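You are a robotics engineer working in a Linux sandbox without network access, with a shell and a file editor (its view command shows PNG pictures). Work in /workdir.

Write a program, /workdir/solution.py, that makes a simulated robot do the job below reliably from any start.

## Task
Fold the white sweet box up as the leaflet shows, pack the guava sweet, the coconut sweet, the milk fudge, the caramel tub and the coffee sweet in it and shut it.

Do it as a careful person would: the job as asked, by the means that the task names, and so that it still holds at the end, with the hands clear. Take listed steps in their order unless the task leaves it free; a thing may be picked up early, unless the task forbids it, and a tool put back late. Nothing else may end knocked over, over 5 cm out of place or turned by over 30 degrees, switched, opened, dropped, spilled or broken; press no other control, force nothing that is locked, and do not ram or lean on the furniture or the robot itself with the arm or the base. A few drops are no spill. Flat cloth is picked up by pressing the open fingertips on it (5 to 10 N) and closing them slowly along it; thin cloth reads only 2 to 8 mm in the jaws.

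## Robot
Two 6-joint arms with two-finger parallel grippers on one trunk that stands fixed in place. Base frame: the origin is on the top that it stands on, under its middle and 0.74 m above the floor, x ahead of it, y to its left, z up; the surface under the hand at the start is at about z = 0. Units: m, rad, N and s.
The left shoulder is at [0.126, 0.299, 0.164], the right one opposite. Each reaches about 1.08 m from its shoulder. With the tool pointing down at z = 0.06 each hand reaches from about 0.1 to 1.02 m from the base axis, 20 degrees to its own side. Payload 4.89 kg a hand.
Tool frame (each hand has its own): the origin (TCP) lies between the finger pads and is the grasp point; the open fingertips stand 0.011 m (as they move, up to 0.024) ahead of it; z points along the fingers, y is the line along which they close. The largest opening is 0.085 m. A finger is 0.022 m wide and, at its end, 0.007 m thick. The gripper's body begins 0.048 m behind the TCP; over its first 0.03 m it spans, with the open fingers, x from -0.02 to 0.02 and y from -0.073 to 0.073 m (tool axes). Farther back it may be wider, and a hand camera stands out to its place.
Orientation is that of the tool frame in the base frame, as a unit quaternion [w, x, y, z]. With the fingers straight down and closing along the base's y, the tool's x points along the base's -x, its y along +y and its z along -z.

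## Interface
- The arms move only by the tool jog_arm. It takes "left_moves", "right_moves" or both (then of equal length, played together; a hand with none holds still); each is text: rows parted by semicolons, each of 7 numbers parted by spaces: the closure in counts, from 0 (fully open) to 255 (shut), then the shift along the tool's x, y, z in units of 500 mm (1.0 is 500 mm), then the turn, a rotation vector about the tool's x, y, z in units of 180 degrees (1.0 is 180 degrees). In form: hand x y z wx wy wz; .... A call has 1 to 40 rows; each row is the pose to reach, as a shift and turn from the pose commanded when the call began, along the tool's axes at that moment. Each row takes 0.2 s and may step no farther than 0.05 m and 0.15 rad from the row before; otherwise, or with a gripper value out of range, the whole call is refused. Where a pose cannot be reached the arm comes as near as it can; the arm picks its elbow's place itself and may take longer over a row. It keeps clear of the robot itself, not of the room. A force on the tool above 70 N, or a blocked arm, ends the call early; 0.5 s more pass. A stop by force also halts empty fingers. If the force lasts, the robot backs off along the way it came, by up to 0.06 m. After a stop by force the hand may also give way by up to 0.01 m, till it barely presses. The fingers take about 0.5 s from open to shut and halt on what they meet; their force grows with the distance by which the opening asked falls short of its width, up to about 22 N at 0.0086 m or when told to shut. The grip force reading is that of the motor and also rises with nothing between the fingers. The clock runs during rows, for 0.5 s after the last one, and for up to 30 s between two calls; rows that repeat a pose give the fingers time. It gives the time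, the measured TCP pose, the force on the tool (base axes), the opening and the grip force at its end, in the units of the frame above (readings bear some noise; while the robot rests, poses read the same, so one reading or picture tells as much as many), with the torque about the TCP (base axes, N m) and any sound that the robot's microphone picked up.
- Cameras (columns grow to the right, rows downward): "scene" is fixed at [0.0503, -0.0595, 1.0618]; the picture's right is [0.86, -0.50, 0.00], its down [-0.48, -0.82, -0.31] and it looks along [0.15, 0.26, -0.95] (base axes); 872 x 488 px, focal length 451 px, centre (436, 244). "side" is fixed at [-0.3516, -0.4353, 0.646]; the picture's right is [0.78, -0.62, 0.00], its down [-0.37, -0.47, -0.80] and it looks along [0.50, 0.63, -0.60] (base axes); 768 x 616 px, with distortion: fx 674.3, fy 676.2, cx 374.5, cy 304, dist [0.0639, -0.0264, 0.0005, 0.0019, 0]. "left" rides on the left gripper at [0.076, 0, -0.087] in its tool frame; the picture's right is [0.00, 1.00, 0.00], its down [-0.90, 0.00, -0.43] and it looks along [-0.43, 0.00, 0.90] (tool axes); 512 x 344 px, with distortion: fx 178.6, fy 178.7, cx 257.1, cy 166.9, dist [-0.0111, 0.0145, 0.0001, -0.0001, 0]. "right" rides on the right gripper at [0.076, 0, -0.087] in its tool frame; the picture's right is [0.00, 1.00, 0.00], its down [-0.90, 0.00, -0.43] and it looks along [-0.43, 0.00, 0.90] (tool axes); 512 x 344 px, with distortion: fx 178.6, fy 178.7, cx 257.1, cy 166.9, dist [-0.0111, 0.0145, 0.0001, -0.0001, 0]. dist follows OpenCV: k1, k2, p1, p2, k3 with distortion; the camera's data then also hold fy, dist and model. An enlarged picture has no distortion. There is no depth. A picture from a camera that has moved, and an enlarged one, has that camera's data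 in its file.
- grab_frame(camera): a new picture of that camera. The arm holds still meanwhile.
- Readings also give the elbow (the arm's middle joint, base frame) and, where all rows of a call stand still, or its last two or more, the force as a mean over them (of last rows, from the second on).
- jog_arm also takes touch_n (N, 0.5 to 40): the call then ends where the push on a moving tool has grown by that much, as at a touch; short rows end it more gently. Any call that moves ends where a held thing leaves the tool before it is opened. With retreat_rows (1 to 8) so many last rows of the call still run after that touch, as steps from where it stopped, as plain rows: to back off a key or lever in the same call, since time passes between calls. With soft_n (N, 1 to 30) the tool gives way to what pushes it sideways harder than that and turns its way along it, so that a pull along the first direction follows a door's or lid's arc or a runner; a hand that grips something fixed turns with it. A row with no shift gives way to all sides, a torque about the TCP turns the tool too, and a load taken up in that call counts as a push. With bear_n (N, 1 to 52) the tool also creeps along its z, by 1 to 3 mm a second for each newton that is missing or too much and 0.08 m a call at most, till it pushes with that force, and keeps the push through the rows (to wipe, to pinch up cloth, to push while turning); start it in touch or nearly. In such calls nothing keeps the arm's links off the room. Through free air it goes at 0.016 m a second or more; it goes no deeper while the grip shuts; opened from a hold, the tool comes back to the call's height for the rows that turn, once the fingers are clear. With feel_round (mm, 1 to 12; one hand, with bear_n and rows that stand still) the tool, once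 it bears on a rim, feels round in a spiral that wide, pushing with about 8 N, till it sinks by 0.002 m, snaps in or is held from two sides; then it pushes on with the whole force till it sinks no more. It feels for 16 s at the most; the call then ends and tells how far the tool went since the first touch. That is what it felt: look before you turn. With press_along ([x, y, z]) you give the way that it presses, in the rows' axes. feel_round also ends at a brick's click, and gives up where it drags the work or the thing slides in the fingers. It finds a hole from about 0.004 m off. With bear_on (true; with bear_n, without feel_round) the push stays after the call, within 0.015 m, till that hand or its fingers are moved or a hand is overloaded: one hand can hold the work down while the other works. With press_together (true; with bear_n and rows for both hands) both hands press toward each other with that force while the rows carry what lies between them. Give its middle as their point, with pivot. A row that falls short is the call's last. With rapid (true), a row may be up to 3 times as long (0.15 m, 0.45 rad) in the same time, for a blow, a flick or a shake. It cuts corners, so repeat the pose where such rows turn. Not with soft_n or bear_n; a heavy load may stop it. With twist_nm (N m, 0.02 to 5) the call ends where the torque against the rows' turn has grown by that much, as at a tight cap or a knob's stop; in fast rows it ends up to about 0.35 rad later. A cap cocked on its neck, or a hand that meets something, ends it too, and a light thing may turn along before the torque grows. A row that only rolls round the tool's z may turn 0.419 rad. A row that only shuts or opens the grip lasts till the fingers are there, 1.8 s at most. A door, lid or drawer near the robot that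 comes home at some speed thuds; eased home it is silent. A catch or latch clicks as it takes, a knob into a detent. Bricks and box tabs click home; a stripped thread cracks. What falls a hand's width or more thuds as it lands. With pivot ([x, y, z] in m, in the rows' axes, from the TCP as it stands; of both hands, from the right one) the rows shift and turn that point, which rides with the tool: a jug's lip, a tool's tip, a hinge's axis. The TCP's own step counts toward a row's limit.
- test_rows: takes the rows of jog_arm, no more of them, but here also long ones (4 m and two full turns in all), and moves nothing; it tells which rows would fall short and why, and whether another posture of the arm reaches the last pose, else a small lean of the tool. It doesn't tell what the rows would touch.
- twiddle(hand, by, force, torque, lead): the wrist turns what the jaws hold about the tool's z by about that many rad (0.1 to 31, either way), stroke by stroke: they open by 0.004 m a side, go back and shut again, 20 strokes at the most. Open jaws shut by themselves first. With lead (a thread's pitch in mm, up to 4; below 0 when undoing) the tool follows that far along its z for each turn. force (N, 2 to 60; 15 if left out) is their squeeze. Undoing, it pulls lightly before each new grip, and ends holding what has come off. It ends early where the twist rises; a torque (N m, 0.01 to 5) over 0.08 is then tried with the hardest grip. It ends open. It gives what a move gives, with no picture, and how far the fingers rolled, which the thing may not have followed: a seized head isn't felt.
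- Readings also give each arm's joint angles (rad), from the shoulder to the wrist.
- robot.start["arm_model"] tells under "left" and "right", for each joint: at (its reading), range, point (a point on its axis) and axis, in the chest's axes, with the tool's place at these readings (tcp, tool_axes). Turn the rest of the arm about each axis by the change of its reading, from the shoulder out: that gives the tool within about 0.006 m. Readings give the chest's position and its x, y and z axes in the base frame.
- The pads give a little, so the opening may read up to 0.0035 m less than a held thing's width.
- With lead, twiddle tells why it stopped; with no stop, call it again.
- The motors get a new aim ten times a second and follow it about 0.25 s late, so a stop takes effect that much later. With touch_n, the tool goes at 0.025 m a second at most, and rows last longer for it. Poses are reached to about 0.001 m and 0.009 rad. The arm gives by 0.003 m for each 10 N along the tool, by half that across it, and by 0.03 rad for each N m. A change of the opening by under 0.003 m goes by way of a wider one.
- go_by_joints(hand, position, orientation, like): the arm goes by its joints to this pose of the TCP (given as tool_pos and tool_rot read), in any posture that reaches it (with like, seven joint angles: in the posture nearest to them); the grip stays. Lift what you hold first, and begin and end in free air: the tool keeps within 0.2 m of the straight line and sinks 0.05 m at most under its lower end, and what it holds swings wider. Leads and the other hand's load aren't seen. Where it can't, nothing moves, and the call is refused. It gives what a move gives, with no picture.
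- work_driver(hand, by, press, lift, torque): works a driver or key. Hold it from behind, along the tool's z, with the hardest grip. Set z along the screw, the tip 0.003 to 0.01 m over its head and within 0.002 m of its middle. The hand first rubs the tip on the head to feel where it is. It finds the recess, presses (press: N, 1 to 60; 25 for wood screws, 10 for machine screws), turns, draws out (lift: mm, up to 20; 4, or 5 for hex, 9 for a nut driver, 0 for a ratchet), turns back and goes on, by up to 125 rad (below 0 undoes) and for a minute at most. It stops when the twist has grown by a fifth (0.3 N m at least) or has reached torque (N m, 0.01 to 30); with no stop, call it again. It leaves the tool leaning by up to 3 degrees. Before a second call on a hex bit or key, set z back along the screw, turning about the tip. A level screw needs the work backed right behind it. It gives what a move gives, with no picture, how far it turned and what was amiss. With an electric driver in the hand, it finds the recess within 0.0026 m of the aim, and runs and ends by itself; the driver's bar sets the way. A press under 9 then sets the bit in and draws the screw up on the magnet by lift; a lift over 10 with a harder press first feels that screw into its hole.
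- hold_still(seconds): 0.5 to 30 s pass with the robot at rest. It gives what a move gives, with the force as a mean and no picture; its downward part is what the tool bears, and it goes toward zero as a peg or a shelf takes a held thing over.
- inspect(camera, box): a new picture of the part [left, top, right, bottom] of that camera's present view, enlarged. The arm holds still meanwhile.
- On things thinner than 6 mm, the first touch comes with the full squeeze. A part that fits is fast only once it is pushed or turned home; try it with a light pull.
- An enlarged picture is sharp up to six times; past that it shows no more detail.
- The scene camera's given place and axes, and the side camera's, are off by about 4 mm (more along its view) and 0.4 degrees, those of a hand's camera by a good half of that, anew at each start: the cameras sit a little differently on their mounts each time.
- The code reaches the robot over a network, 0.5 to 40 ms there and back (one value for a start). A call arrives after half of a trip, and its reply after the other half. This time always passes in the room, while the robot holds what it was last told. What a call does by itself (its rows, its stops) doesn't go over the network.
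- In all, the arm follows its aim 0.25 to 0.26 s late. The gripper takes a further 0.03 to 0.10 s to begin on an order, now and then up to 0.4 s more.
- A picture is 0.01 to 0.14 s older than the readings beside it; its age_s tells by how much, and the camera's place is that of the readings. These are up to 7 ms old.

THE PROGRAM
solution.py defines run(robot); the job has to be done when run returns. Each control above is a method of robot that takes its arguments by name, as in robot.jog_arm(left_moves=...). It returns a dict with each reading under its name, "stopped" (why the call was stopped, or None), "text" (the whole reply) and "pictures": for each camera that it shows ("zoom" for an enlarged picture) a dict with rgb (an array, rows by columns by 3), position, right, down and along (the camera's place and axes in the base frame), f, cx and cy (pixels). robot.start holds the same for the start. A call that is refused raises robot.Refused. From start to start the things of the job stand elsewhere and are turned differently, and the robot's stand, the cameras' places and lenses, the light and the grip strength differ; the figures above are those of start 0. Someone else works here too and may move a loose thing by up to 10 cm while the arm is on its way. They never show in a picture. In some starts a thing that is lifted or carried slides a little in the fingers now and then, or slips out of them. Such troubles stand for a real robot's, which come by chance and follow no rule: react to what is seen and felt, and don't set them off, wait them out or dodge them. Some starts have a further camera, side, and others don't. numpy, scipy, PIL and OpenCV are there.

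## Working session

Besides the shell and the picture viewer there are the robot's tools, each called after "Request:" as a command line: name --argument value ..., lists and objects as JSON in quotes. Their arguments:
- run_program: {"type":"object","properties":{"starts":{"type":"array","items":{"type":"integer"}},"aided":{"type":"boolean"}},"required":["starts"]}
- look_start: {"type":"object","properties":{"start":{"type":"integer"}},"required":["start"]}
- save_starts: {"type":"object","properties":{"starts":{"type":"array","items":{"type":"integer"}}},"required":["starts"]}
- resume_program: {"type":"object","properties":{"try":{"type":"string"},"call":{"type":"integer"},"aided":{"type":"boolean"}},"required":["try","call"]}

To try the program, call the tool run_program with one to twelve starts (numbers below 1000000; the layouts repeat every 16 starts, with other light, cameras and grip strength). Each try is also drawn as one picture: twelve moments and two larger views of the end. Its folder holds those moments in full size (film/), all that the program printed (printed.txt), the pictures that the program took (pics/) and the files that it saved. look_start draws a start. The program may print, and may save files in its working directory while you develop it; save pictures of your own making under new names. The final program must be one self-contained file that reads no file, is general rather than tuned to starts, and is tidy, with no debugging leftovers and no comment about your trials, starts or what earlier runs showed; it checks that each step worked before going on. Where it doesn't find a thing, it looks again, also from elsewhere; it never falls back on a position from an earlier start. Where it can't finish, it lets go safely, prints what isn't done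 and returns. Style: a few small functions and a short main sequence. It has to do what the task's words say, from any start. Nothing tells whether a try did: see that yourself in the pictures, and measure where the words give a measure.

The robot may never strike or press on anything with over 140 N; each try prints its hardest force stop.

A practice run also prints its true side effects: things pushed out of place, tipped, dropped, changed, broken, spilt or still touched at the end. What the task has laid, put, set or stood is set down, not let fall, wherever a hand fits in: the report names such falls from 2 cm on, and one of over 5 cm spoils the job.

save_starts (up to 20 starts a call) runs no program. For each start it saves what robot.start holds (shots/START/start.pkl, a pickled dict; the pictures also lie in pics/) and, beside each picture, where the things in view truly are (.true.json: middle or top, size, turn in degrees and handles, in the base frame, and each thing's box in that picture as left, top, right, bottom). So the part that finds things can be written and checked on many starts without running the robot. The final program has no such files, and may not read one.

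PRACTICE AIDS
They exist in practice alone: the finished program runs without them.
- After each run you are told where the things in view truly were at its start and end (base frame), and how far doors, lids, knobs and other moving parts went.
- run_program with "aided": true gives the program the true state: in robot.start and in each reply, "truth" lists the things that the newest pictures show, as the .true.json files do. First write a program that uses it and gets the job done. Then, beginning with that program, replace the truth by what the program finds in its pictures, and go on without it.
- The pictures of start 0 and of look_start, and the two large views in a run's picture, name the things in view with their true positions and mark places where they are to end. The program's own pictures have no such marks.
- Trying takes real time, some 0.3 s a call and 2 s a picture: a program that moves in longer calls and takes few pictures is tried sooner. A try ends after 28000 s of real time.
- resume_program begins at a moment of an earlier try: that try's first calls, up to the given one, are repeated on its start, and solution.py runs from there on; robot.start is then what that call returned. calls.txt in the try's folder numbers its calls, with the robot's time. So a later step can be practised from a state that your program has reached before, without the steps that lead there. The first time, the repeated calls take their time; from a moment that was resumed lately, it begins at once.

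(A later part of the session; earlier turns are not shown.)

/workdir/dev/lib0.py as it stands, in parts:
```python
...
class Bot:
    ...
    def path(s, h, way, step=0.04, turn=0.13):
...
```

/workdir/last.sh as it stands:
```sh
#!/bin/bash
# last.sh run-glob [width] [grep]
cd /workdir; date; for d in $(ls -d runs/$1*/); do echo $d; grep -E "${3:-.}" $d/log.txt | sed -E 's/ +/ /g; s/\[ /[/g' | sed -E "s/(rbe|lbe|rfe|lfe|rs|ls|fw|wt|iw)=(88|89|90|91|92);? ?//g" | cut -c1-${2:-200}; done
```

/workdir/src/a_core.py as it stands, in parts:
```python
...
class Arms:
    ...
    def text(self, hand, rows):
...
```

Request:
run_program --starts '[4,5,7,8,11,0,1,2,14]' --aided true

```text
start 4: the program ran to its end; ended at 426 s after 223 calls; force stops 1, the hardest at 70 N; side effects: sweets board is still touched; picture: runs/054_start4/film.png
truly, at the start (base frame, m): white sweet box middle [0.02, 0.185, 0.002], turned 177.0 degrees; guava sweet middle [0.273, 0.346, 0.018], turned -89.0 degrees; white sweet box inside top [0.02, 0.183, 0.003], turned 177.0 degrees; coconut sweet middle [0.269, 0.257, 0.018], turned -93.0 degrees; milk fudge middle [0.265, 0.167, 0.018], turned -99.0 degrees; caramel tub middle [0.261, 0.077, 0.018], turned -93.0 degrees; coffee sweet middle [0.257, -0.013, 0.018], turned -90.0 degrees; sweet box leaflet middle [0.472, 0.198, 0.133], turned -91.0 degrees; yellow face cloth middle [0.306, 0.663, 0.02], its own corners [[0.208, 0.677, 0.003], [0.285, 0.605, 0.003], [0.479, 0.682, 0.003], [0.275, 0.773, 0.005]], 34% lying open; sweets board middle [0.265, 0.167, 0.005], turned -93.0 degrees; white sweet box left back ear middle [0.131, 0.071, 0.002], turned to 0.0 degrees (shut 90.0, open 0.0); white sweet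 box left front ear middle [0.141, 0.289, 0.002], turned to -0.0 degrees (shut 90.0, open 0.0); white sweet box left lid wing middle [0.116, -0.035, 0.002], turned to 0.0 degrees (shut 90.0, open 0.0); white sweet box left side middle [0.136, 0.18, 0.002], turned to 0.0 degrees (shut 90.0, open 0.0)
truly, at the end (base frame, m): white sweet box middle [0.077, 0.194, 0.002], turned 90.0 degrees; guava sweet middle [0.107, 0.224, 0.012], turned -91.0 degrees; white sweet box inside top [0.076, 0.194, 0.003], turned 90.0 degrees; coconut sweet middle [0.047, 0.246, 0.012], turned -93.0 degrees; milk fudge middle [0.046, 0.194, 0.012], turned -90.0 degrees; caramel tub middle [0.26, 0.077, 0.018], turned -92.0 degrees; coffee sweet middle [0.256, -0.013, 0.017], turned -89.0 degrees; sweets board middle [0.264, 0.167, 0.004], turned -92.0 degrees; white sweet box left front ear middle [0.158, 0.132, 0.026], turned to 89.6 degrees (shut 90.0, open 0.0); white sweet box front wall middle [0.162, 0.194, 0.026], turned to 89.4 degrees (shut 90.0, open 0.0); white sweet box wall top middle [0.158, 0.194, 0.051], turned to 88.3 degrees (shut 90.0, open 0.0); white sweet box inner wall middle [0.155, 0.194, 0.027], turned to 90.9 degrees (shut 90.0, open 0.0); white sweet box lid flap middle [-0.165, 0.195, 0.153], turned to 55.5 degrees (shut 90.0, open 0.0); white sweet box left side middle [0.077, 0.103, 0.026], turned to 90.1 degrees (shut 90.0, open 0.0); white sweet box right front ear middle [0.159, 0.256, 0.026], turned to 89.6 degrees (shut 90.0, open 0.0); sweet box leaflet middle [0.472, 0.198, 0.133], turned -91.0 degrees
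truly, parts that move: white sweet box left back ear turns from 90 (shut) to 0 (open) degrees: 0 at the start, -78.9 to 172 on the way, 90.9 at the end; white sweet box left front ear turns from 90 (shut) to 0 (open) degrees: -0 at the start, -78.9 to 172 on the way, 89.6 at the end; white sweet box left lid wing turns from 90 (shut) to 0 (open) degrees: 0 at the start, -0.3 to 172 on the way, 102.2 at the end; white sweet box left side turns from 90 (shut) to 0 (open) degrees: 0 at the start, 0 to 161.3 on the way, 90.1 at the end; white sweet box lid flap turns from 90 (shut) to 0 (open) degrees: 0 at the start, -38.2 to 99.3 on the way, 55.5 at the end; white sweet box lid turns from 90 (shut) to 0 (open) degrees: 0 at the start, -1.8 to 5.8 on the way, 2.7 at the end; white sweet box front wall turns from 90 (shut) to 0 (open) degrees: -0 at the start, -0 to 90.6 on the way, 89.4 at the end; white sweet box wall top turns from 90 (shut) to 0 (open) degrees: -0 at the start, -0 to 97.7 on the way, 88.3 at the end
FAILED stopped in row 4 (right hand): the force on the tool passed its limit at 70 N (the readings are from after the stop); the commanded pose is now the measured one

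start 5: the program crashed; ended at 516 s after 278 calls; force stops 0; side effects: none; picture: runs/054_start5/film.png
truly, at the start (base frame, m): white sweet box middle [0.061, 0.247, 0.002], turned 170.0 degrees; guava sweet middle [0.28, 0.344, 0.018], turned -88.0 degrees; white sweet box inside top [0.061, 0.246, 0.003], turned 170.0 degrees; coconut sweet middle [0.277, 0.254, 0.018], turned -92.0 degrees; milk fudge middle [0.275, 0.164, 0.018], turned -98.0 degrees; caramel tub middle [0.272, 0.074, 0.018], turned -92.0 degrees; coffee sweet middle [0.27, -0.016, 0.018], turned -89.0 degrees; sweet box leaflet middle [0.452, 0.111, 0.133], turned -91.0 degrees; yellow face cloth middle [0.306, 0.663, 0.02], its own corners [[0.208, 0.677, 0.003], [0.285, 0.605, 0.003], [0.479, 0.682, 0.003], [0.275, 0.773, 0.005]], 34% lying open; white sweet box left front ear middle [0.194, 0.336, 0.002], turned to -0.0 degrees (shut 90.0, open 0.0); sweets board middle [0.275, 0.164, 0.005], turned -92.0 degrees; white sweet box inner wall middle [0.089, 0.409, 0.002], turned to 0.0 degrees (shut 90.0, open 0.0); white sweet box left side middle [0.176, 0.228, 0.002], turned to 0.0 degrees (shut 90.0, open 0.0)
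truly, at the end (base frame, m): white sweet box middle [0.084, 0.193, 0.002], turned 91.0 degrees; guava sweet middle [0.113, 0.223, 0.012], turned -90.0 degrees; white sweet box inside top [0.083, 0.193, 0.003], turned 91.0 degrees; coconut sweet middle [0.052, 0.244, 0.012], turned -92.0 degrees; milk fudge middle [0.052, 0.194, 0.012], turned -89.0 degrees; caramel tub middle [0.053, 0.141, 0.012], turned -92.0 degrees; coffee sweet middle [0.114, 0.163, 0.012], turned -90.0 degrees; white sweet box wall top middle [0.165, 0.194, 0.051], turned to 86.4 degrees (shut 90.0, open 0.0); white sweet box lid flap middle [0.157, 0.194, 0.03], turned to 87.0 degrees (shut 90.0, open 0.0); white sweet box front wall middle [0.169, 0.194, 0.026], turned to 89.4 degrees (shut 90.0, open 0.0); white sweet box inner wall middle [0.162, 0.194, 0.027], turned to 92.7 degrees (shut 90.0, open 0.0); white sweet box back wall middle [-0.001, 0.192, 0.026], turned to 87.5 degrees (shut 90.0, open 0.0); white sweet box right front ear middle [0.164, 0.256, 0.025], turned to 89.6 degrees (shut 90.0, open 0.0); white sweet box left front ear middle [0.166, 0.132, 0.026], turned to 89.6 degrees (shut 90.0, open 0.0); white sweet box lid middle [0.077, 0.193, 0.05], turned to 92.6 degrees (shut 90.0, open 0.0); white sweet box left back ear middle [0.004, 0.128, 0.026], turned to 89.4 degrees (shut 90.0, open 0.0)
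truly, parts that move: white sweet box left front ear turns from 90 (shut) to 0 (open) degrees: -0 at the start, -78.9 to 172 on the way, 89.6 at the end; white sweet box inner wall turns from 90 (shut) to 0 (open) degrees: 0 at the start, 0 to 109.1 on the way, 92.7 at the end; white sweet box left side turns from 90 (shut) to 0 (open) degrees: 0 at the start, 0 to 161.4 on the way, 90 at the end; white sweet box left lid wing turns from 90 (shut) to 0 (open) degrees: 0 at the start, -0.1 to 172 on the way, 101.6 at the end; white sweet box lid flap turns from 90 (shut) to 0 (open) degrees: 0 at the start, -40.4 to 98.5 on the way, 87 at the end; white sweet box left back ear turns from 90 (shut) to 0 (open) degrees: 0 at the start, -78.9 to 172 on the way, 89.4 at the end; white sweet box back wall turns from 90 (shut) to 0 (open) degrees: -0 at the start, -0.1 to 90.5 on the way, 87.5 at the end; white sweet box front wall turns from 90 (shut) to 0 (open) degrees: -0 at the start, -0 to 90.6 on the way, 89.4 at the end
Traceback (most recent call last):
  File "solution.py", line 720, in run
    try: job(arms)
         ~~~^^^^^^
  File "solution.py", line 717, in job
    lower_lid(arms, box); tuck_flap(arms, box); arms.wait(3); see(arms, 'shut', R, box, ABOVE); say(arms, 'end', R)
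                                                                                                ~~~^^^^^^^^^^^^^^^^
  File "solution.py", line 610, in say
    log(f"[{L['time']:.1f}] {tag} {h[0]}: p={np.round(arms.pose(h)[0]*1000).astype(int).tolist()} F={np.round(arms.force(h),1).tolist()} w={arms.gap(h):.1f} || {truth_line(L, arms.flip[1] < 0)}".replace(', ', ','))
            ~^^^^^^^^
KeyError: 'time'

start 7: the program crashed; ended at 516 s after 277 calls; force stops 0; side effects: none; picture: runs/054_start7/film.png
truly, at the start (base frame, m): white sweet box middle [0.014, 0.187, 0.002], turned -178.0 degrees; guava sweet middle [0.262, 0.352, 0.018], turned -89.0 degrees; white sweet box inside top [0.014, 0.185, 0.003], turned -178.0 degrees; coconut sweet middle [0.258, 0.262, 0.018], turned -93.0 degrees; milk fudge middle [0.254, 0.172, 0.018], turned -99.0 degrees; caramel tub middle [0.249, 0.083, 0.018], turned -93.0 degrees; coffee sweet middle [0.245, -0.007, 0.018], turned -90.0 degrees; sweet box leaflet middle [0.471, 0.202, 0.133], turned -79.0 degrees; yellow face cloth middle [0.306, 0.663, 0.02], its own corners [[0.208, 0.677, 0.003], [0.285, 0.605, 0.003], [0.479, 0.682, 0.003], [0.275, 0.773, 0.005]], 34% lying open; sweets board middle [0.254, 0.172, 0.005], turned -93.0 degrees; white sweet box left back ear middle [0.134, 0.083, 0.002], turned to 0.0 degrees (shut 90.0, open 0.0); white sweet box left lid wing middle [0.128, -0.024, 0.002], turned to 0.0 degrees (shut 90.0, open 0.0); red sock middle [0.295, -0.303, 0.008], its own corners (two of the hem, then the upper outer ends) [[0.153, -0.271, 0.012], [0.289, -0.369, 0.008], [0.446, -0.291, 0.011], [0.418, -0.242, 0.016]], the middle of its top edge [0.266, -0.299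, 0.006], 100% lying open; red sock middle [0.294, -0.299, 0.002], its own corners (two of the hem, then the upper outer ends) [[0.152, -0.267, 0.004], [0.289, -0.366, 0.002], [0.447, -0.288, 0.003], [0.417, -0.236, 0.006]], the middle of its top edge [0.266, -0.295, 0.001], 100% lying open; white sweet box left front ear middle [0.125, 0.301, 0.002], turned to -0.0 degrees (shut 90.0, open 0.0)
truly, at the end (base frame, m): white sweet box middle [0.082, 0.194, 0.002], turned 90.0 degrees; guava sweet middle [0.111, 0.225, 0.012], turned -90.0 degrees; white sweet box inside top [0.08, 0.194, 0.003], turned 90.0 degrees; coconut sweet middle [0.272, 0.26, 0.018], turned -112.0 degrees; milk fudge middle [0.051, 0.196, 0.012], turned -90.0 degrees; caramel tub middle [0.052, 0.142, 0.012], turned -94.0 degrees; coffee sweet middle [0.112, 0.163, 0.012], turned -90.0 degrees; white sweet box wall top middle [0.163, 0.195, 0.051], turned to 88.7 degrees (shut 90.0, open 0.0); white sweet box lid flap middle [0.155, 0.195, 0.03], turned to 87.0 degrees (shut 90.0, open 0.0); white sweet box front wall middle [0.166, 0.195, 0.026], turned to 89.4 degrees (shut 90.0, open 0.0); white sweet box inner wall middle [0.159, 0.195, 0.027], turned to 90.5 degrees (shut 90.0, open 0.0); white sweet box right front ear middle [0.163, 0.257, 0.026], turned to 89.6 degrees (shut 90.0, open 0.0); white sweet box back wall middle [-0.003, 0.194, 0.026], turned to 87.5 degrees (shut 90.0, open 0.0); white sweet box left front ear middle [0.163, 0.132, 0.026], turned to 89.6 degrees (shut 90.0, open 0.0); white sweet box lid middle [0.075, 0.194, 0.05], turned to 92.6 degrees (shut 90.0, open 0.0); white sweet box left back ear middle [0.001, 0.13, 0.026], turned to 89.4 degrees (shut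 90.0, open 0.0)
truly, parts that move: white sweet box left back ear turns from 90 (shut) to 0 (open) degrees: 0 at the start, -78.9 to 172 on the way, 89.4 at the end; white sweet box left lid wing turns from 90 (shut) to 0 (open) degrees: 0 at the start, 0 to 172 on the way, 98.2 at the end; white sweet box left front ear turns from 90 (shut) to 0 (open) degrees: -0 at the start, -78.9 to 172 on the way, 89.6 at the end; white sweet box lid flap turns from 90 (shut) to 0 (open) degrees: 0 at the start, -37.6 to 98.7 on the way, 87 at the end; white sweet box lid turns from 90 (shut) to 0 (open) degrees: 0 at the start, -1.3 to 92.6 on the way, 92.6 at the end; white sweet box left side turns from 90 (shut) to 0 (open) degrees: 0 at the start, 0 to 161.1 on the way, 90.2 at the end; white sweet box front wall turns from 90 (shut) to 0 (open) degrees: -0 at the start, -0 to 90.6 on the way, 89.4 at the end; white sweet box back wall turns from 90 (shut) to 0 (open) degrees: -0 at the start, -0.6 to 90.5 on the way, 87.5 at the end
Traceback (most recent call last):
  File "solution.py", line 720, in run
    try: job(arms)
         ~~~^^^^^^
  File "solution.py", line 717, in job
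    lower_lid(arms, box); tuck_flap(arms, box); arms.wait(3); see(arms, 'shut', R, box, ABOVE); say(arms, 'end', R)
                                                                                                ~~~^^^^^^^^^^^^^^^^
  File "solution.py", line 610, in say
    log(f"[{L['time']:.1f}] {tag} {h[0]}: p={np.round(arms.pose(h)[0]*1000).astype(int).tolist()} F={np.round(arms.force(h),1).tolist()} w={arms.gap(h):.1f} || {truth_line(L, arms.flip[1] < 0)}".replace(', ', ','))
            ~^^^^^^^^
KeyError: 'time'

start 8: the program crashed; ended at 509 s after 273 calls; force stops 0; side effects: none; picture: runs/054_start8/film.png
truly, at the start (base frame, m): white sweet box middle [0.059, 0.153, 0.002], turned 176.0 degrees; guava sweet middle [0.255, 0.353, 0.018], turned -86.0 degrees; white sweet box inside top [0.059, 0.151, 0.003], turned 176.0 degrees; coconut sweet middle [0.255, 0.263, 0.018], turned -90.0 degrees; milk fudge middle [0.254, 0.173, 0.018], turned -96.0 degrees; caramel tub middle [0.254, 0.083, 0.018], turned -90.0 degrees; coffee sweet middle [0.253, -0.007, 0.018], turned -87.0 degrees; yellow face cloth middle [0.306, 0.663, 0.02], its own corners [[0.208, 0.677, 0.003], [0.285, 0.605, 0.003], [0.479, 0.682, 0.003], [0.275, 0.773, 0.005]], 34% lying open; sweet box leaflet middle [0.465, 0.215, 0.133], turned -82.0 degrees; sweets board middle [0.254, 0.173, 0.005], turned -90.0 degrees; white sweet box left back ear middle [0.167, 0.036, 0.002], turned to 0.0 degrees (shut 90.0, open 0.0); white sweet box left side middle [0.175, 0.144, 0.002], turned to 0.0 degrees (shut 90.0, open 0.0); white sweet box left lid wing middle [0.149, -0.07, 0.002], turned to 0.0 degrees (shut 90.0, open 0.0)
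truly, at the end (base frame, m): white sweet box middle [0.086, 0.193, 0.002], turned 90.0 degrees; guava sweet middle [0.114, 0.225, 0.012], turned -90.0 degrees; white sweet box inside top [0.084, 0.193, 0.003], turned 90.0 degrees; coconut sweet middle [0.054, 0.245, 0.012], turned -90.0 degrees; milk fudge middle [0.055, 0.193, 0.012], turned -90.0 degrees; caramel tub middle [0.054, 0.142, 0.012], turned -90.0 degrees; coffee sweet middle [0.116, 0.164, 0.012], turned -90.0 degrees; white sweet box wall top middle [0.167, 0.194, 0.051], turned to 88.8 degrees (shut 90.0, open 0.0); white sweet box front wall middle [0.17, 0.194, 0.026], turned to 89.4 degrees (shut 90.0, open 0.0); white sweet box lid flap middle [0.159, 0.194, 0.029], turned to 86.6 degrees (shut 90.0, open 0.0); white sweet box inner wall middle [0.163, 0.194, 0.027], turned to 90.4 degrees (shut 90.0, open 0.0); white sweet box right front ear middle [0.167, 0.256, 0.026], turned to 89.6 degrees (shut 90.0, open 0.0); white sweet box back wall middle [0.001, 0.193, 0.026], turned to 87.5 degrees (shut 90.0, open 0.0); white sweet box left front ear middle [0.167, 0.132, 0.026], turned to 89.6 degrees (shut 90.0, open 0.0); white sweet box lid middle [0.079, 0.193, 0.05], turned to 93.0 degrees (shut 90.0, open 0.0); white sweet box right back ear middle [0.005, 0.257, 0.026], turned to 89.4 degrees (shut 90.0, open 0.0)
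truly, parts that move: white sweet box left back ear turns from 90 (shut) to 0 (open) degrees: 0 at the start, -78.9 to 172 on the way, 89.4 at the end; white sweet box left side turns from 90 (shut) to 0 (open) degrees: 0 at the start, 0 to 161.2 on the way, 90.2 at the end; white sweet box left lid wing turns from 90 (shut) to 0 (open) degrees: 0 at the start, 0 to 170.7 on the way, 100.5 at the end; white sweet box lid flap turns from 90 (shut) to 0 (open) degrees: 0 at the start, -36.8 to 99.7 on the way, 86.6 at the end; white sweet box lid turns from 90 (shut) to 0 (open) degrees: 0 at the start, -1.1 to 93 on the way, 93 at the end; white sweet box back wall turns from 90 (shut) to 0 (open) degrees: -0 at the start, -0.2 to 90.6 on the way, 87.5 at the end; white sweet box left front ear turns from 90 (shut) to 0 (open) degrees: -0 at the start, -78.9 to 172 on the way, 89.6 at the end; white sweet box front wall turns from 90 (shut) to 0 (open) degrees: -0 at the start, -0 to 90.6 on the way, 89.4 at the end
Traceback (most recent call last):
  File "solution.py", line 720, in run
    try: job(arms)
         ~~~^^^^^^
  File "solution.py", line 717, in job
    lower_lid(arms, box); tuck_flap(arms, box); arms.wait(3); see(arms, 'shut', R, box, ABOVE); say(arms, 'end', R)
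                                                                                                ~~~^^^^^^^^^^^^^^^^
  File "solution.py", line 610, in say
    log(f"[{L['time']:.1f}] {tag} {h[0]}: p={np.round(arms.pose(h)[0]*1000).astype(int).tolist()} F={np.round(arms.force(h),1).tolist()} w={arms.gap(h):.1f} || {truth_line(L, arms.flip[1] < 0)}".replace(', ', ','))
            ~^^^^^^^^
KeyError: 'time'

start 11: the program crashed; ended at 533 s after 286 calls; force stops 0; side effects: none; picture: runs/054_start11/film.png
truly, at the start (base frame, m): white sweet box middle [0.046, 0.199, 0.002], turned 163.0 degrees; guava sweet middle [0.272, 0.356, 0.018], turned -89.0 degrees; white sweet box inside top [0.045, 0.197, 0.003], turned 163.0 degrees; coconut sweet middle [0.267, 0.266, 0.018], turned -93.0 degrees; milk fudge middle [0.263, 0.176, 0.018], turned -99.0 degrees; caramel tub middle [0.258, 0.086, 0.018], turned -93.0 degrees; coffee sweet middle [0.254, -0.004, 0.018], turned -90.0 degrees; sweet box leaflet middle [0.442, 0.116, 0.133], turned -84.0 degrees; sweets board middle [0.263, 0.176, 0.005], turned -93.0 degrees; yellow face cloth middle [0.306, 0.663, 0.02], its own corners [[0.208, 0.677, 0.003], [0.285, 0.605, 0.003], [0.479, 0.682, 0.003], [0.275, 0.773, 0.005]], 34% lying open; white sweet box left side middle [0.157, 0.164, 0.002], turned to 0.0 degrees (shut 90.0, open 0.0); white sweet box left back ear middle [0.124, 0.061, 0.002], turned to 0.0 degrees (shut 90.0, open 0.0); white sweet box left front ear middle [0.189, 0.269, 0.002], turned to -0.0 degrees (shut 90.0, open 0.0); white sweet box left lid wing middle [0.082, -0.039, 0.002], turned to 0.0 degrees (shut 90.0, open 0.0); red sock middle [0.294, -0.299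, 0.002], its own corners (two of the hem, then the upper outer ends) [[0.152, -0.267, 0.004], [0.289, -0.366, 0.002], [0.447, -0.288, 0.003], [0.417, -0.236, 0.006]], the middle of its top edge [0.266, -0.295, 0.001], 100% lying open; red sock middle [0.295, -0.303, 0.008], its own corners (two of the hem, then the upper outer ends) [[0.153, -0.271, 0.012], [0.289, -0.369, 0.008], [0.446, -0.291, 0.011], [0.418, -0.242, 0.016]], the middle of its top edge [0.266, -0.299, 0.006], 100% lying open
truly, at the end (base frame, m): white sweet box middle [0.083, 0.196, 0.002], turned 90.0 degrees; guava sweet middle [0.113, 0.224, 0.012], turned -90.0 degrees; white sweet box inside top [0.081, 0.196, 0.003], turned 90.0 degrees; coconut sweet middle [0.051, 0.249, 0.012], turned -93.0 degrees; milk fudge middle [0.052, 0.194, 0.012], turned -90.0 degrees; caramel tub middle [0.05, 0.145, 0.012], turned -93.0 degrees; coffee sweet middle [0.112, 0.169, 0.012], turned -90.0 degrees; white sweet box wall top middle [0.164, 0.196, 0.051], turned to 87.8 degrees (shut 90.0, open 0.0); white sweet box lid flap middle [0.155, 0.196, 0.03], turned to 87.0 degrees (shut 90.0, open 0.0); white sweet box front wall middle [0.167, 0.196, 0.026], turned to 89.4 degrees (shut 90.0, open 0.0); white sweet box inner wall middle [0.16, 0.196, 0.027], turned to 91.4 degrees (shut 90.0, open 0.0); white sweet box right front ear middle [0.163, 0.259, 0.026], turned to 89.6 degrees (shut 90.0, open 0.0); white sweet box back wall middle [-0.003, 0.196, 0.026], turned to 87.5 degrees (shut 90.0, open 0.0); white sweet box lid middle [0.075, 0.196, 0.05], turned to 92.6 degrees (shut 90.0, open 0.0); white sweet box right back ear middle [0.001, 0.26, 0.026], turned to 89.4 degrees (shut 90.0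, open 0.0); white sweet box left back ear middle [0.002, 0.132, 0.026], turned to 89.4 degrees (shut 90.0, open 0.0)
truly, parts that move: white sweet box left side turns from 90 (shut) to 0 (open) degrees: 0 at the start, 0 to 161.1 on the way, 90.1 at the end; white sweet box left back ear turns from 90 (shut) to 0 (open) degrees: 0 at the start, -78.8 to 172 on the way, 89.4 at the end; white sweet box left front ear turns from 90 (shut) to 0 (open) degrees: -0 at the start, -78.9 to 172 on the way, 89.6 at the end; white sweet box left lid wing turns from 90 (shut) to 0 (open) degrees: 0 at the start, 0 to 172 on the way, 101.5 at the end; white sweet box front wall turns from 90 (shut) to 0 (open) degrees: -0 at the start, -0.1 to 90.6 on the way, 89.4 at the end; white sweet box wall top turns from 90 (shut) to 0 (open) degrees: -0 at the start, -0 to 97.5 on the way, 87.8 at the end; white sweet box back wall turns from 90 (shut) to 0 (open) degrees: -0 at the start, -0.1 to 90.5 on the way, 87.5 at the end; white sweet box inner wall turns from 90 (shut) to 0 (open) degrees: -0 at the start, -1.6 to 109.9 on the way, 91.4 at the end
Traceback (most recent call last):
  File "solution.py", line 720, in run
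    try: job(arms)
         ~~~^^^^^^
  File "solution.py", line 717, in job
    lower_lid(arms, box); tuck_flap(arms, box); arms.wait(3); see(arms, 'shut', R, box, ABOVE); say(arms, 'end', R)
                                                                                                ~~~^^^^^^^^^^^^^^^^
  File "solution.py", line 610, in say
    log(f"[{L['time']:.1f}] {tag} {h[0]}: p={np.round(arms.pose(h)[0]*1000).astype(int).tolist()} F={np.round(arms.force(h),1).tolist()} w={arms.gap(h):.1f} || {truth_line(L, arms.flip[1] < 0)}".replace(', ', ','))
            ~^^^^^^^^
KeyError: 'time'

start 0: the program crashed; ended at 544 s after 289 calls; force stops 0; side effects: none; picture: runs/054_start0/film.png
truly, at the start (base frame, m): white sweet box middle [0.09, 0.171, 0.002], turned 170.0 degrees; guava sweet middle [0.292, -0.143, 0.018], turned 91.0 degrees; white sweet box inside top [0.09, 0.169, 0.003], turned 170.0 degrees; coconut sweet middle [0.297, -0.053, 0.018], turned 87.0 degrees; milk fudge middle [0.301, 0.037, 0.018], turned 81.0 degrees; caramel tub middle [0.306, 0.127, 0.018], turned 87.0 degrees; coffee sweet middle [0.311, 0.217, 0.018], turned 90.0 degrees; sweet box leaflet middle [0.523, 0.116, 0.133], turned -101.0 degrees; yellow face cloth middle [0.356, 0.613, 0.02], its own corners [[0.258, 0.627, 0.003], [0.335, 0.555, 0.003], [0.529, 0.632, 0.003], [0.325, 0.723, 0.005]], 34% lying open; sweets board middle [0.301, 0.037, 0.005], turned 87.0 degrees; white sweet box left back ear middle [0.186, 0.045, 0.002], turned to 0.0 degrees (shut 90.0, open 0.0); white sweet box left side middle [0.204, 0.152, 0.002], turned to 0.0 degrees (shut 90.0, open 0.0); white sweet box left lid wing middle [0.158, -0.059, 0.002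], turned to 0.0 degrees (shut 90.0, open 0.0); white sweet box left front ear middle [0.223, 0.26, 0.002], turned to -0.0 degrees (shut 90.0, open 0.0)
truly, at the end (base frame, m): white sweet box middle [0.08, 0.193, 0.002], turned 90.0 degrees; guava sweet middle [0.11, 0.225, 0.012], turned 89.0 degrees; white sweet box inside top [0.078, 0.193, 0.003], turned 90.0 degrees; coconut sweet middle [0.049, 0.245, 0.012], turned 85.0 degrees; milk fudge middle [0.05, 0.195, 0.012], turned 90.0 degrees; caramel tub middle [0.048, 0.141, 0.012], turned 86.0 degrees; coffee sweet middle [0.108, 0.164, 0.012], turned 90.0 degrees; white sweet box wall top middle [0.161, 0.193, 0.051], turned to 88.9 degrees (shut 90.0, open 0.0); white sweet box front wall middle [0.164, 0.193, 0.026], turned to 89.4 degrees (shut 90.0, open 0.0); white sweet box lid flap middle [0.153, 0.193, 0.029], turned to 86.5 degrees (shut 90.0, open 0.0); white sweet box inner wall middle [0.157, 0.193, 0.027], turned to 90.3 degrees (shut 90.0, open 0.0); white sweet box back wall middle [-0.005, 0.194, 0.026], turned to 87.5 degrees (shut 90.0, open 0.0); white sweet box right front ear middle [0.161, 0.256, 0.026], turned to 89.6 degrees (shut 90.0, open 0.0); white sweet box left front ear middle [0.161, 0.131, 0.026], turned to 89.6 degrees (shut 90.0, open 0.0); white sweet box left back ear middle [-0.001, 0.13, 0.026], turned to 89.4 degrees (shut 90.0, open 0.0); white sweet box right back ear middle [-0.001, 0.258, 0.026], turned to 89.4 degrees (shut 90.0, open 0.0)
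truly, parts that move: white sweet box left back ear turns from 90 (shut) to 0 (open) degrees: 0 at the start, -78.9 to 172 on the way, 89.4 at the end; white sweet box left side turns from 90 (shut) to 0 (open) degrees: 0 at the start, 0 to 161.4 on the way, 90.1 at the end; white sweet box left lid wing turns from 90 (shut) to 0 (open) degrees: 0 at the start, 0 to 168.3 on the way, 98.3 at the end; white sweet box left front ear turns from 90 (shut) to 0 (open) degrees: -0 at the start, -78.9 to 172 on the way, 89.6 at the end; white sweet box lid flap turns from 90 (shut) to 0 (open) degrees: 0 at the start, -39.2 to 97 on the way, 86.5 at the end; white sweet box lid turns from 90 (shut) to 0 (open) degrees: 0 at the start, -1.2 to 93.2 on the way, 93.2 at the end; white sweet box front wall turns from 90 (shut) to 0 (open) degrees: -0 at the start, -0 to 90.6 on the way, 89.4 at the end; white sweet box wall top turns from 90 (shut) to 0 (open) degrees: -0 at the start, -0 to 97.6 on the way, 88.9 at the end
Traceback (most recent call last):
  File "solution.py", line 720, in run
    try: job(arms)
         ~~~^^^^^^
  File "solution.py", line 717, in job
    lower_lid(arms, box); tuck_flap(arms, box); arms.wait(3); see(arms, 'shut', R, box, ABOVE); say(arms, 'end', R)
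                                                                                                ~~~^^^^^^^^^^^^^^^^
  File "solution.py", line 610, in say
    log(f"[{L['time']:.1f}] {tag} {h[0]}: p={np.round(arms.pose(h)[0]*1000).astype(int).tolist()} F={np.round(arms.force(h),1).tolist()} w={arms.gap(h):.1f} || {truth_line(L, arms.flip[1] < 0)}".replace(', ', ','))
            ~^^^^^^^^
KeyError: 'time'

start 1: the program crashed; ended at 519 s after 281 calls; force stops 0; side effects: none; picture: runs/054_start1/film.png
truly, at the start (base frame, m): white sweet box middle [0.097, 0.189, 0.002], turned 177.0 degrees; guava sweet middle [0.315, 0.298, 0.018], turned -89.0 degrees; white sweet box inside top [0.097, 0.188, 0.003], turned 177.0 degrees; coconut sweet middle [0.311, 0.208, 0.018], turned -93.0 degrees; milk fudge middle [0.307, 0.118, 0.018], turned -99.0 degrees; caramel tub middle [0.302, 0.028, 0.018], turned -93.0 degrees; coffee sweet middle [0.298, -0.062, 0.018], turned -90.0 degrees; sweet box leaflet middle [0.509, 0.083, 0.133], turned -88.0 degrees; yellow face cloth middle [0.356, 0.613, 0.02], its own corners [[0.258, 0.627, 0.003], [0.335, 0.555, 0.003], [0.529, 0.632, 0.003], [0.325, 0.723, 0.005]], 34% lying open; sweets board middle [0.307, 0.118, 0.005], turned -93.0 degrees; white sweet box left back ear middle [0.208, 0.076, 0.002], turned to 0.0 degrees (shut 90.0, open 0.0); white sweet box left lid wing middle [0.193, -0.031, 0.002], turned to 0.0 degrees (shut 90.0, open 0.0); white sweet box left side middle [0.213, 0.184, 0.002], turned to 0.0 degrees (shut 90.0, open 0.0)
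truly, at the end (base frame, m): white sweet box middle [0.083, 0.193, 0.002], turned 90.0 degrees; guava sweet middle [0.112, 0.219, 0.012], turned -91.0 degrees; white sweet box inside top [0.082, 0.193, 0.003], turned 90.0 degrees; coconut sweet middle [0.051, 0.241, 0.012], turned -94.0 degrees; milk fudge middle [0.052, 0.191, 0.012], turned -90.0 degrees; caramel tub middle [0.051, 0.141, 0.012], turned -94.0 degrees; coffee sweet middle [0.114, 0.163, 0.012], turned -91.0 degrees; white sweet box wall top middle [0.164, 0.192, 0.051], turned to 87.3 degrees (shut 90.0, open 0.0); white sweet box lid flap middle [0.156, 0.192, 0.031], turned to 87.4 degrees (shut 90.0, open 0.0); white sweet box front wall middle [0.168, 0.192, 0.026], turned to 89.4 degrees (shut 90.0, open 0.0); white sweet box inner wall middle [0.16, 0.192, 0.027], turned to 91.8 degrees (shut 90.0, open 0.0); white sweet box back wall middle [-0.002, 0.193, 0.026], turned to 87.4 degrees (shut 90.0, open 0.0); white sweet box right front ear middle [0.164, 0.255, 0.026], turned to 89.6 degrees (shut 90.0, open 0.0); white sweet box left front ear middle [0.164, 0.13, 0.026], turned to 89.6 degrees (shut 90.0, open 0.0); white sweet box lid middle [0.076, 0.193, 0.051], turned to 92.2 degrees (shut 90.0, open 0.0); white sweet box left back ear middle [0.002, 0.129, 0.026], turned to 89.4 degrees (shut 90.0, open 0.0)
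truly, parts that move: white sweet box left back ear turns from 90 (shut) to 0 (open) degrees: 0 at the start, -78.9 to 172 on the way, 89.4 at the end; white sweet box left lid wing turns from 90 (shut) to 0 (open) degrees: 0 at the start, 0 to 172 on the way, 101.6 at the end; white sweet box left side turns from 90 (shut) to 0 (open) degrees: 0 at the start, 0 to 161.3 on the way, 90.2 at the end; white sweet box lid flap turns from 90 (shut) to 0 (open) degrees: 0 at the start, -38.2 to 100.5 on the way, 87.4 at the end; white sweet box lid turns from 90 (shut) to 0 (open) degrees: 0 at the start, -1.6 to 92.2 on the way, 92.2 at the end; white sweet box left front ear turns from 90 (shut) to 0 (open) degrees: -0 at the start, -78.9 to 172 on the way, 89.6 at the end; white sweet box front wall turns from 90 (shut) to 0 (open) degrees: -0 at the start, -0 to 90.6 on the way, 89.4 at the end; white sweet box back wall turns from 90 (shut) to 0 (open) degrees: -0 at the start, -0.5 to 90.6 on the way, 87.4 at the end
Traceback (most recent call last):
  File "solution.py", line 720, in run
    try: job(arms)
         ~~~^^^^^^
  File "solution.py", line 717, in job
    lower_lid(arms, box); tuck_flap(arms, box); arms.wait(3); see(arms, 'shut', R, box, ABOVE); say(arms, 'end', R)
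                                                                                                ~~~^^^^^^^^^^^^^^^^
  File "solution.py", line 610, in say
    log(f"[{L['time']:.1f}] {tag} {h[0]}: p={np.round(arms.pose(h)[0]*1000).astype(int).tolist()} F={np.round(arms.force(h),1).tolist()} w={arms.gap(h):.1f} || {truth_line(L, arms.flip[1] < 0)}".replace(', ', ','))
            ~^^^^^^^^
KeyError: 'time'

start 2: the program crashed; ended at 510 s after 273 calls; force stops 0; side effects: none; picture: runs/054_start2/film.png
truly, at the start (base frame, m): white sweet box middle [0.011, 0.196, 0.002], turned 162.0 degrees; guava sweet middle [0.248, 0.346, 0.018], turned -84.0 degrees; white sweet box inside top [0.011, 0.194, 0.003], turned 162.0 degrees; coconut sweet middle [0.251, 0.256, 0.018], turned -88.0 degrees; milk fudge middle [0.254, 0.166, 0.018], turned -94.0 degrees; caramel tub middle [0.257, 0.076, 0.018], turned -88.0 degrees; coffee sweet middle [0.259, -0.014, 0.018], turned -85.0 degrees; sweet box leaflet middle [0.437, 0.12, 0.133], turned -93.0 degrees; sweets board middle [0.254, 0.166, 0.005], turned -88.0 degrees; yellow face cloth middle [0.306, 0.663, 0.02], its own corners [[0.208, 0.677, 0.003], [0.285, 0.605, 0.003], [0.479, 0.682, 0.003], [0.275, 0.773, 0.005]], 34% lying open; white sweet box left side middle [0.122, 0.159, 0.002], turned to 0.0 degrees (shut 90.0, open 0.0); white sweet box left back ear middle [0.088, 0.057, 0.002], turned to 0.0 degrees (shut 90.0, open 0.0); white sweet box left front ear middle [0.156, 0.264, 0.002], turned to -0.0 degrees (shut 90.0, open 0.0); white sweet box left lid wing middle [0.045, -0.042, 0.002], turned to 0.0 degrees (shut 90.0, open 0.0)
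truly, at the end (base frame, m): white sweet box middle [0.084, 0.196, 0.002], turned 90.0 degrees; guava sweet middle [0.115, 0.224, 0.012], turned -90.0 degrees; white sweet box inside top [0.083, 0.196, 0.003], turned 90.0 degrees; coconut sweet middle [0.052, 0.245, 0.012], turned -87.0 degrees; milk fudge middle [0.054, 0.195, 0.012], turned -90.0 degrees; caramel tub middle [0.053, 0.143, 0.012], turned -88.0 degrees; coffee sweet middle [0.114, 0.164, 0.012], turned -90.0 degrees; white sweet box wall top middle [0.165, 0.196, 0.051], turned to 88.1 degrees (shut 90.0, open 0.0); white sweet box lid flap middle [0.157, 0.196, 0.03], turned to 87.1 degrees (shut 90.0, open 0.0); white sweet box front wall middle [0.169, 0.196, 0.026], turned to 89.4 degrees (shut 90.0, open 0.0); white sweet box inner wall middle [0.162, 0.196, 0.027], turned to 91.1 degrees (shut 90.0, open 0.0); white sweet box right front ear middle [0.165, 0.258, 0.026], turned to 89.6 degrees (shut 90.0, open 0.0); white sweet box back wall middle [-0.001, 0.196, 0.026], turned to 87.5 degrees (shut 90.0, open 0.0); white sweet box left front ear middle [0.165, 0.134, 0.026], turned to 89.6 degrees (shut 90.0, open 0.0); white sweet box lid middle [0.077, 0.196, 0.05], turned to 92.6 degrees (shut 90.0, open 0.0); white sweet box right back ear middle [0.003, 0.26, 0.026], turned to 89.4 degrees (shut 90.0, open 0.0)
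truly, parts that move: white sweet box left side turns from 90 (shut) to 0 (open) degrees: 0 at the start, 0 to 161.4 on the way, 90.2 at the end; white sweet box left back ear turns from 90 (shut) to 0 (open) degrees: 0 at the start, -78.9 to 172 on the way, 89.4 at the end; white sweet box left front ear turns from 90 (shut) to 0 (open) degrees: -0 at the start, -78.9 to 172 on the way, 89.6 at the end; white sweet box left lid wing turns from 90 (shut) to 0 (open) degrees: 0 at the start, -0.4 to 172 on the way, 101.6 at the end; white sweet box front wall turns from 90 (shut) to 0 (open) degrees: -0 at the start, -0 to 90.6 on the way, 89.4 at the end; white sweet box wall top turns from 90 (shut) to 0 (open) degrees: -0 at the start, -0 to 97.6 on the way, 88.1 at the end; white sweet box inner wall turns from 90 (shut) to 0 (open) degrees: -0 at the start, -0 to 109.2 on the way, 91.1 at the end; white sweet box back wall turns from 90 (shut) to 0 (open) degrees: -0 at the start, -0.1 to 90.6 on the way, 87.5 at the end
Traceback (most recent call last):
  File "solution.py", line 720, in run
    try: job(arms)
         ~~~^^^^^^
  File "solution.py", line 717, in job
    lower_lid(arms, box); tuck_flap(arms, box); arms.wait(3); see(arms, 'shut', R, box, ABOVE); say(arms, 'end', R)
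                                                                                                ~~~^^^^^^^^^^^^^^^^
  File "solution.py", line 610, in say
    log(f"[{L['time']:.1f}] {tag} {h[0]}: p={np.round(arms.pose(h)[0]*1000).astype(int).tolist()} F={np.round(arms.force(h),1).tolist()} w={arms.gap(h):.1f} || {truth_line(L, arms.flip[1] < 0)}".replace(', ', ','))
            ~^^^^^^^^
KeyError: 'time'

start 14: the program crashed; ended at 540 s after 286 calls; force stops 0; side effects: none; picture: runs/054_start14/film.png
truly, at the start (base frame, m): white sweet box middle [0.026, -0.148, 0.002], turned -179.0 degrees; guava sweet middle [0.244, 0.044, 0.018], turned -81.0 degrees; white sweet box inside top [0.026, -0.15, 0.003], turned -179.0 degrees; coconut sweet middle [0.252, -0.046, 0.018], turned -85.0 degrees; milk fudge middle [0.26, -0.136, 0.018], turned -91.0 degrees; caramel tub middle [0.268, -0.225, 0.018], turned -85.0 degrees; coffee sweet middle [0.277, -0.315, 0.018], turned -82.0 degrees; sweet box leaflet middle [0.44, -0.107, 0.133], turned -88.0 degrees; red sock middle [0.295, -0.603, 0.008], its own corners (two of the hem, then the upper outer ends) [[0.153, -0.571, 0.012], [0.289, -0.669, 0.008], [0.446, -0.591, 0.011], [0.418, -0.542, 0.016]], the middle of its top edge [0.266, -0.599, 0.006], 100% lying open; red sock middle [0.295, -0.599, 0.002], its own corners (two of the hem, then the upper outer ends) [[0.152, -0.567, 0.004], [0.289, -0.666, 0.002], [0.447, -0.588, 0.003], [0.417, -0.536, 0.006]], the middle of its top edge [0.266, -0.595, 0.001], 100% lying open; sweets board middle [0.26, -0.136, 0.005], turned -85.0 degrees; white sweet box left lid wing middle [0.135, -0.362, 0.002], turned to 0.0 degrees (shut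 90.0, open 0.0); white sweet box left side middle [0.142, -0.146, 0.002], turned to 0.0 degrees (shut 90.0, open 0.0); white sweet box left front ear middle [0.14, -0.036, 0.002], turned to -0.0 degrees (shut 90.0, open 0.0)
truly, at the end (base frame, m): white sweet box middle [0.088, -0.194, 0.002], turned 90.0 degrees; guava sweet middle [0.119, -0.221, 0.012], turned -89.0 degrees; white sweet box inside top [0.087, -0.194, 0.003], turned 90.0 degrees; coconut sweet middle [0.058, -0.244, 0.012], turned -84.0 degrees; milk fudge middle [0.057, -0.191, 0.012], turned -91.0 degrees; caramel tub middle [0.058, -0.141, 0.012], turned -84.0 degrees; coffee sweet middle [0.117, -0.164, 0.012], turned -90.0 degrees; white sweet box wall top middle [0.17, -0.194, 0.051], turned to 88.7 degrees (shut 90.0, open 0.0); white sweet box lid flap middle [0.161, -0.194, 0.031], turned to 87.2 degrees (shut 90.0, open 0.0); white sweet box front wall middle [0.173, -0.194, 0.026], turned to 89.4 degrees (shut 90.0, open 0.0); white sweet box inner wall middle [0.166, -0.194, 0.027], turned to 90.5 degrees (shut 90.0, open 0.0); white sweet box back wall middle [0.003, -0.193, 0.026], turned to 87.4 degrees (shut 90.0, open 0.0); white sweet box left front ear middle [0.169, -0.256, 0.026], turned to 89.6 degrees (shut 90.0, open 0.0); white sweet box right front ear middle [0.17, -0.132, 0.026], turned to 89.6 degrees (shut 90.0, open 0.0); white sweet box lid middle [0.081, -0.194, 0.051], turned to 92.4 degrees (shut 90.0, open 0.0); white sweet box left back ear middle [0.007, -0.257, 0.026], turned to 89.4 degrees (shut 90.0, open 0.0)
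truly, parts that move: white sweet box left lid wing turns from 90 (shut) to 0 (open) degrees: 0 at the start, -0.1 to 172 on the way, 101.3 at the end; white sweet box left side turns from 90 (shut) to 0 (open) degrees: 0 at the start, 0 to 161.4 on the way, 90.2 at the end; white sweet box left front ear turns from 90 (shut) to 0 (open) degrees: -0 at the start, -78.9 to 172 on the way, 89.6 at the end; white sweet box inner wall turns from 90 (shut) to 0 (open) degrees: 0 at the start, 0 to 108.9 on the way, 90.5 at the end; white sweet box wall top turns from 90 (shut) to 0 (open) degrees: -0 at the start, -0 to 97.5 on the way, 88.7 at the end; white sweet box left back ear turns from 90 (shut) to 0 (open) degrees: 0 at the start, -78.9 to 172 on the way, 89.4 at the end; white sweet box back wall turns from 90 (shut) to 0 (open) degrees: -0 at the start, -0.6 to 90.5 on the way, 87.4 at the end; white sweet box lid turns from 90 (shut) to 0 (open) degrees: 0 at the start, -1.3 to 92.4 on the way, 92.4 at the end
Traceback (most recent call last):
  File "solution.py", line 720, in run
    try: job(arms)
         ~~~^^^^^^
  File "solution.py", line 717, in job
    lower_lid(arms, box); tuck_flap(arms, box); arms.wait(3); see(arms, 'shut', R, box, ABOVE); say(arms, 'end', R)
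                                                                                                ~~~^^^^^^^^^^^^^^^^
  File "solution.py", line 610, in say
    log(f"[{L['time']:.1f}] {tag} {h[0]}: p={np.round(arms.pose(h)[0]*1000).astype(int).tolist()} F={np.round(arms.force(h),1).tolist()} w={arms.gap(h):.1f} || {truth_line(L, arms.flip[1] < 0)}".replace(', ', ','))
            ~^^^^^^^^
KeyError: 'time'
```

```bash
cd /workdir && ./last.sh 054 190 'end|FAIL|MOVED|no edge|edge 0\.[0-9][0-9]|reach'
```

```text
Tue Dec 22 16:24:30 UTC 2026
runs/054_start0/
edge 0.26568130113067956
runs/054_start1/
edge 0.2674362710087532
MOVED milk fudge [0.306 0.119 0. ] [0.308 0.089 0. ] 38
runs/054_start11/
edge 0.2203966198103368
runs/054_start14/
edge 0.21647597493677054
runs/054_start2/
edge 0.21157457841351843
runs/054_start4/
edge 0.22286828982388418
FAILED stopped in row 4 (right hand): the force on the tool passed its limit at 70 N (the readings are from after the stop); the commanded pose is now the measured one
[425.9] end r: p=[260,77,30] F=[0.2,0.4,1.9] w=49.6 || BOX [77,194,2] -90 t0; lf=56; 
[425.9] end l: p=[-303,200,272] F=[0.5,-0.7,-0.7] w=0.0 || BOX [77,194,2] -90 t0; lf=56; 
runs/054_start5/
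edge 0.23501903227794077
runs/054_start7/
edge 0.211606250927469
runs/054_start8/
edge 0.218
```

```bash
cd /workdir && ./last.sh 054_start4 200 | tail -9; ./last.sh 054_start7 200 | grep -A6 'pinch coconut'; python3 - <<'E'
import json
S=[json.loads(l) for l in open('runs/054_start4/states.txt')]
for s in S[-6:]:
    print(s.get('time'), s.get('tag'), s.get('right_tool_pos'), s.get('right_contact_force'), [(t['name'],t['centre']) for t in s.get('truth',[]) if 'caramel' in t['name'] or 'board' in t['name']])
print([k for k in S[-2]])
E
```

```text
[404.8] above r: p=[47,239,100] F=[0.3,-0.1,-1.3] w=47.9 || BOX [77,194,2] -90 t0; bw=37; rlw=102; 
[406.3] down r: p=[47,240,34] F=[0.3,0.1,-0.8] w=47.9 || BOX [77,194,2] -90 t0; bw=37; 
[414.6] pinch milk fudge r: p=[262,164,36] F=[-0.2,0.1,-0.4] w=44.4 || BOX [77,194,2] -90 t0; lf=56; 
[416.9] above r: p=[44,190,99] F=[-0.4,-0.1,-0.6] w=44.4 || BOX [77,194,2] -90 t0; bw=37; 
[418.5] down r: p=[46,190,33] F=[-0.5,1.5,-1.1] w=44.4 || BOX [77,194,2] -90 t0; bw=37; 
 [425.9] ! stopped in row 4 (right hand): the force on the tool passed its limit at 70 N (the readings are from after the stop); the commanded pose is now the measured one
FAILED stopped in row 4 (right hand): the force on the tool passed its limit at 70 N (the readings are from after the stop); the commanded pose is now the measured one
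[425.9] end r: p=[260,77,30] F=[0.2,0.4,1.9] w=49.6 || BOX [77,194,2] -90 t0; lf=56; 
[425.9] end l: p=[-303,200,272] F=[0.5,-0.7,-0.7] w=0.0 || BOX [77,194,2] -90 t0; lf=56; 
[421.7] pinch coconut sweet r: p=[257,254,35] F=[-0.5,-0.4,0.2] w=47.5 || BOX [79,194,2] -90 t0; lf=55; 
 [423.7] ! stopped in row 8 (right hand): the held thing left the tool; the commanded pose is now the measured one
[424.8] above r: p=[48,238,98] F=[-0.4,-0.5,0.2] w=0.2 || BOX [79,194,2] -90 t0; bw=36; rlw=102; 
[426.4] down r: p=[48,239,33] F=[-0.1,0.0,0.3] w=0.2 || BOX [79,194,2] -90 t0; bw=36; 
[434.6] pinch milk fudge r: p=[255,169,35] F=[1.1,0.1,-0.5] w=43.8 || BOX [79,194,2] -90 t0; lf=55; 
[436.9] above r: p=[47,191,98] F=[0.4,-0.6,-0.5] w=43.8 || BOX [79,194,2] -90 t0; bw=36; 
[438.4] down r: p=[48,191,32] F=[0.2,-0.8,-0.8] w=43.8 || BOX [79,194,2] -90 t0; bw=36; 
None packed milk fudge None None [('caramel tub', [0.26, 0.077, 0.018]), ('sweets board', [0.264, 0.167, 0.005])]
423.5 None [0.2587, 0.0781, 0.118] [0.7, -0.6, -0.8] [('caramel tub', [0.26, 0.077, 0.018]), ('sweets board', [0.264, 0.167, 0.005])]
None caramel tub 100 None None [('caramel tub', [0.26, 0.077, 0.018]), ('sweets board', [0.264, 0.167, 0.005])]
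424.6 None [0.2596, 0.0783, 0.0534] [-0.9, 0.7, 0.4] [('caramel tub', [0.26, 0.077, 0.018]), ('sweets board', [0.264, 0.167, 0.005])]
None caramel tub 38 None None [('caramel tub', [0.26, 0.077, 0.018]), ('sweets board', [0.264, 0.167, 0.005])]
425.9 None [0.2598, 0.0769, 0.0302] [0.2, 0.4, 1.9] [('caramel tub', [0.26, 0.077, 0.018]), ('sweets board', [0.264, 0.167, 0.004])]
['stopped', 'taken', 'truth', 'flip', 'goal', 'aim', 'same', 'tag', 'cam']
```

```bash
cd /workdir && ls runs/054_start5/pics | head -12; cat > dev/data.py <<'E'
import sys, json, glob
sys.path.insert(0,'/workdir/dev')
from tools import *
def shots(run):
    d=glob.glob(f'/workdir/runs/{run}')[0]
    S=[json.loads(l) for l in open(d+'/states.txt')]
    F=[f for f in sorted(glob.glob(d+'/pics/*.png')) if not f.split('/')[-1].startswith('000_')]
    out=[]; last=None; known={}
    for s in S:
        if 'left_tool_pos' in s: last=s
        for t in s.get('truth') or []: known[t['name']]=t
        if 'tag' in s: out.append(dict(tag=s['tag'],cam=s['cam'],flip=np.array(s['flip']),state=last,truth=dict(known),seen={t['name'] for t in s.get('truth') or []}))
    assert len(out)==len(F),(len(out),len(F))
    for o,f in zip(out,F): o['file']=f
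    return out
def sheet(L,out,cols=4,w=400):
    from PIL import ImageDraw
    ims=[]
    for name,im in L:
        im=Image.fromarray(im) if isinstance(im,np.ndarray) else Image.open(im).convert('RGB')
        im=im.resize((w,int(im.size[1]*w/im.size[0])),Image.LANCZOS); ImageDraw.Draw(im).text((3,3),name,fill=(255,255,0)); ims.append(im)
    H=max(i.size[1] for i in ims); M=Image.new('RGB',(w*cols,H*((len(ims)+cols-1)//cols)))
    for k,i in enumerate(ims): M.paste(i,((k%cols)*w,(k//cols)*H))
    M.save(out)
E
python3 - <<'E'
import sys; sys.path.insert(0,'dev')
from data import *
S=shots('054_start5'); print([s['tag'] for s in S])
sheet([(s['tag']+' '+s['cam'],s['file']) for s in S[:20]],'pics/v1.png'); sheet([(s['tag']+' '+s['cam'],s['file']) for s in S[20:40]+S[-4:]],'pics/v2.png')
E
```

```text
000_left.json
000_left.png
000_right.json
000_right.png
000_scene.json
000_scene.png
000_side.json
000_side.png
003_right.json
003_right.png
004_left.json
004_left.png
['survey', 'survey', 'cal', 'cal', 'cal', 'cal', 'cal', 'blank', 'blank', 'blank', 'pinned', 'wall1', 'carried', 'wall1 pinned', 'wall2', 'ear1', 'ear1 pinned', 'ear2', 'ear3', 'turned', 'turned pinned', 'ear4', 'front', 'moved', 'held', 'lid', 'wing-1', 'wing1', 'flap', 'open', 'guava sweet 100', 'guava sweet 38', 'above guava sweet', 'packed guava sweet', 'coconut sweet 100', 'coconut sweet 38', 'above coconut sweet', 'packed coconut sweet', 'milk fudge 100', 'milk fudge 38', 'above milk fudge', 'packed milk fudge', 'caramel tub 100', 'caramel tub 38', 'above caramel tub', 'packed caramel tub', 'coffee sweet 100', 'coffee sweet 38', 'above coffee sweet', 'packed coffee sweet', 'shut']
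```

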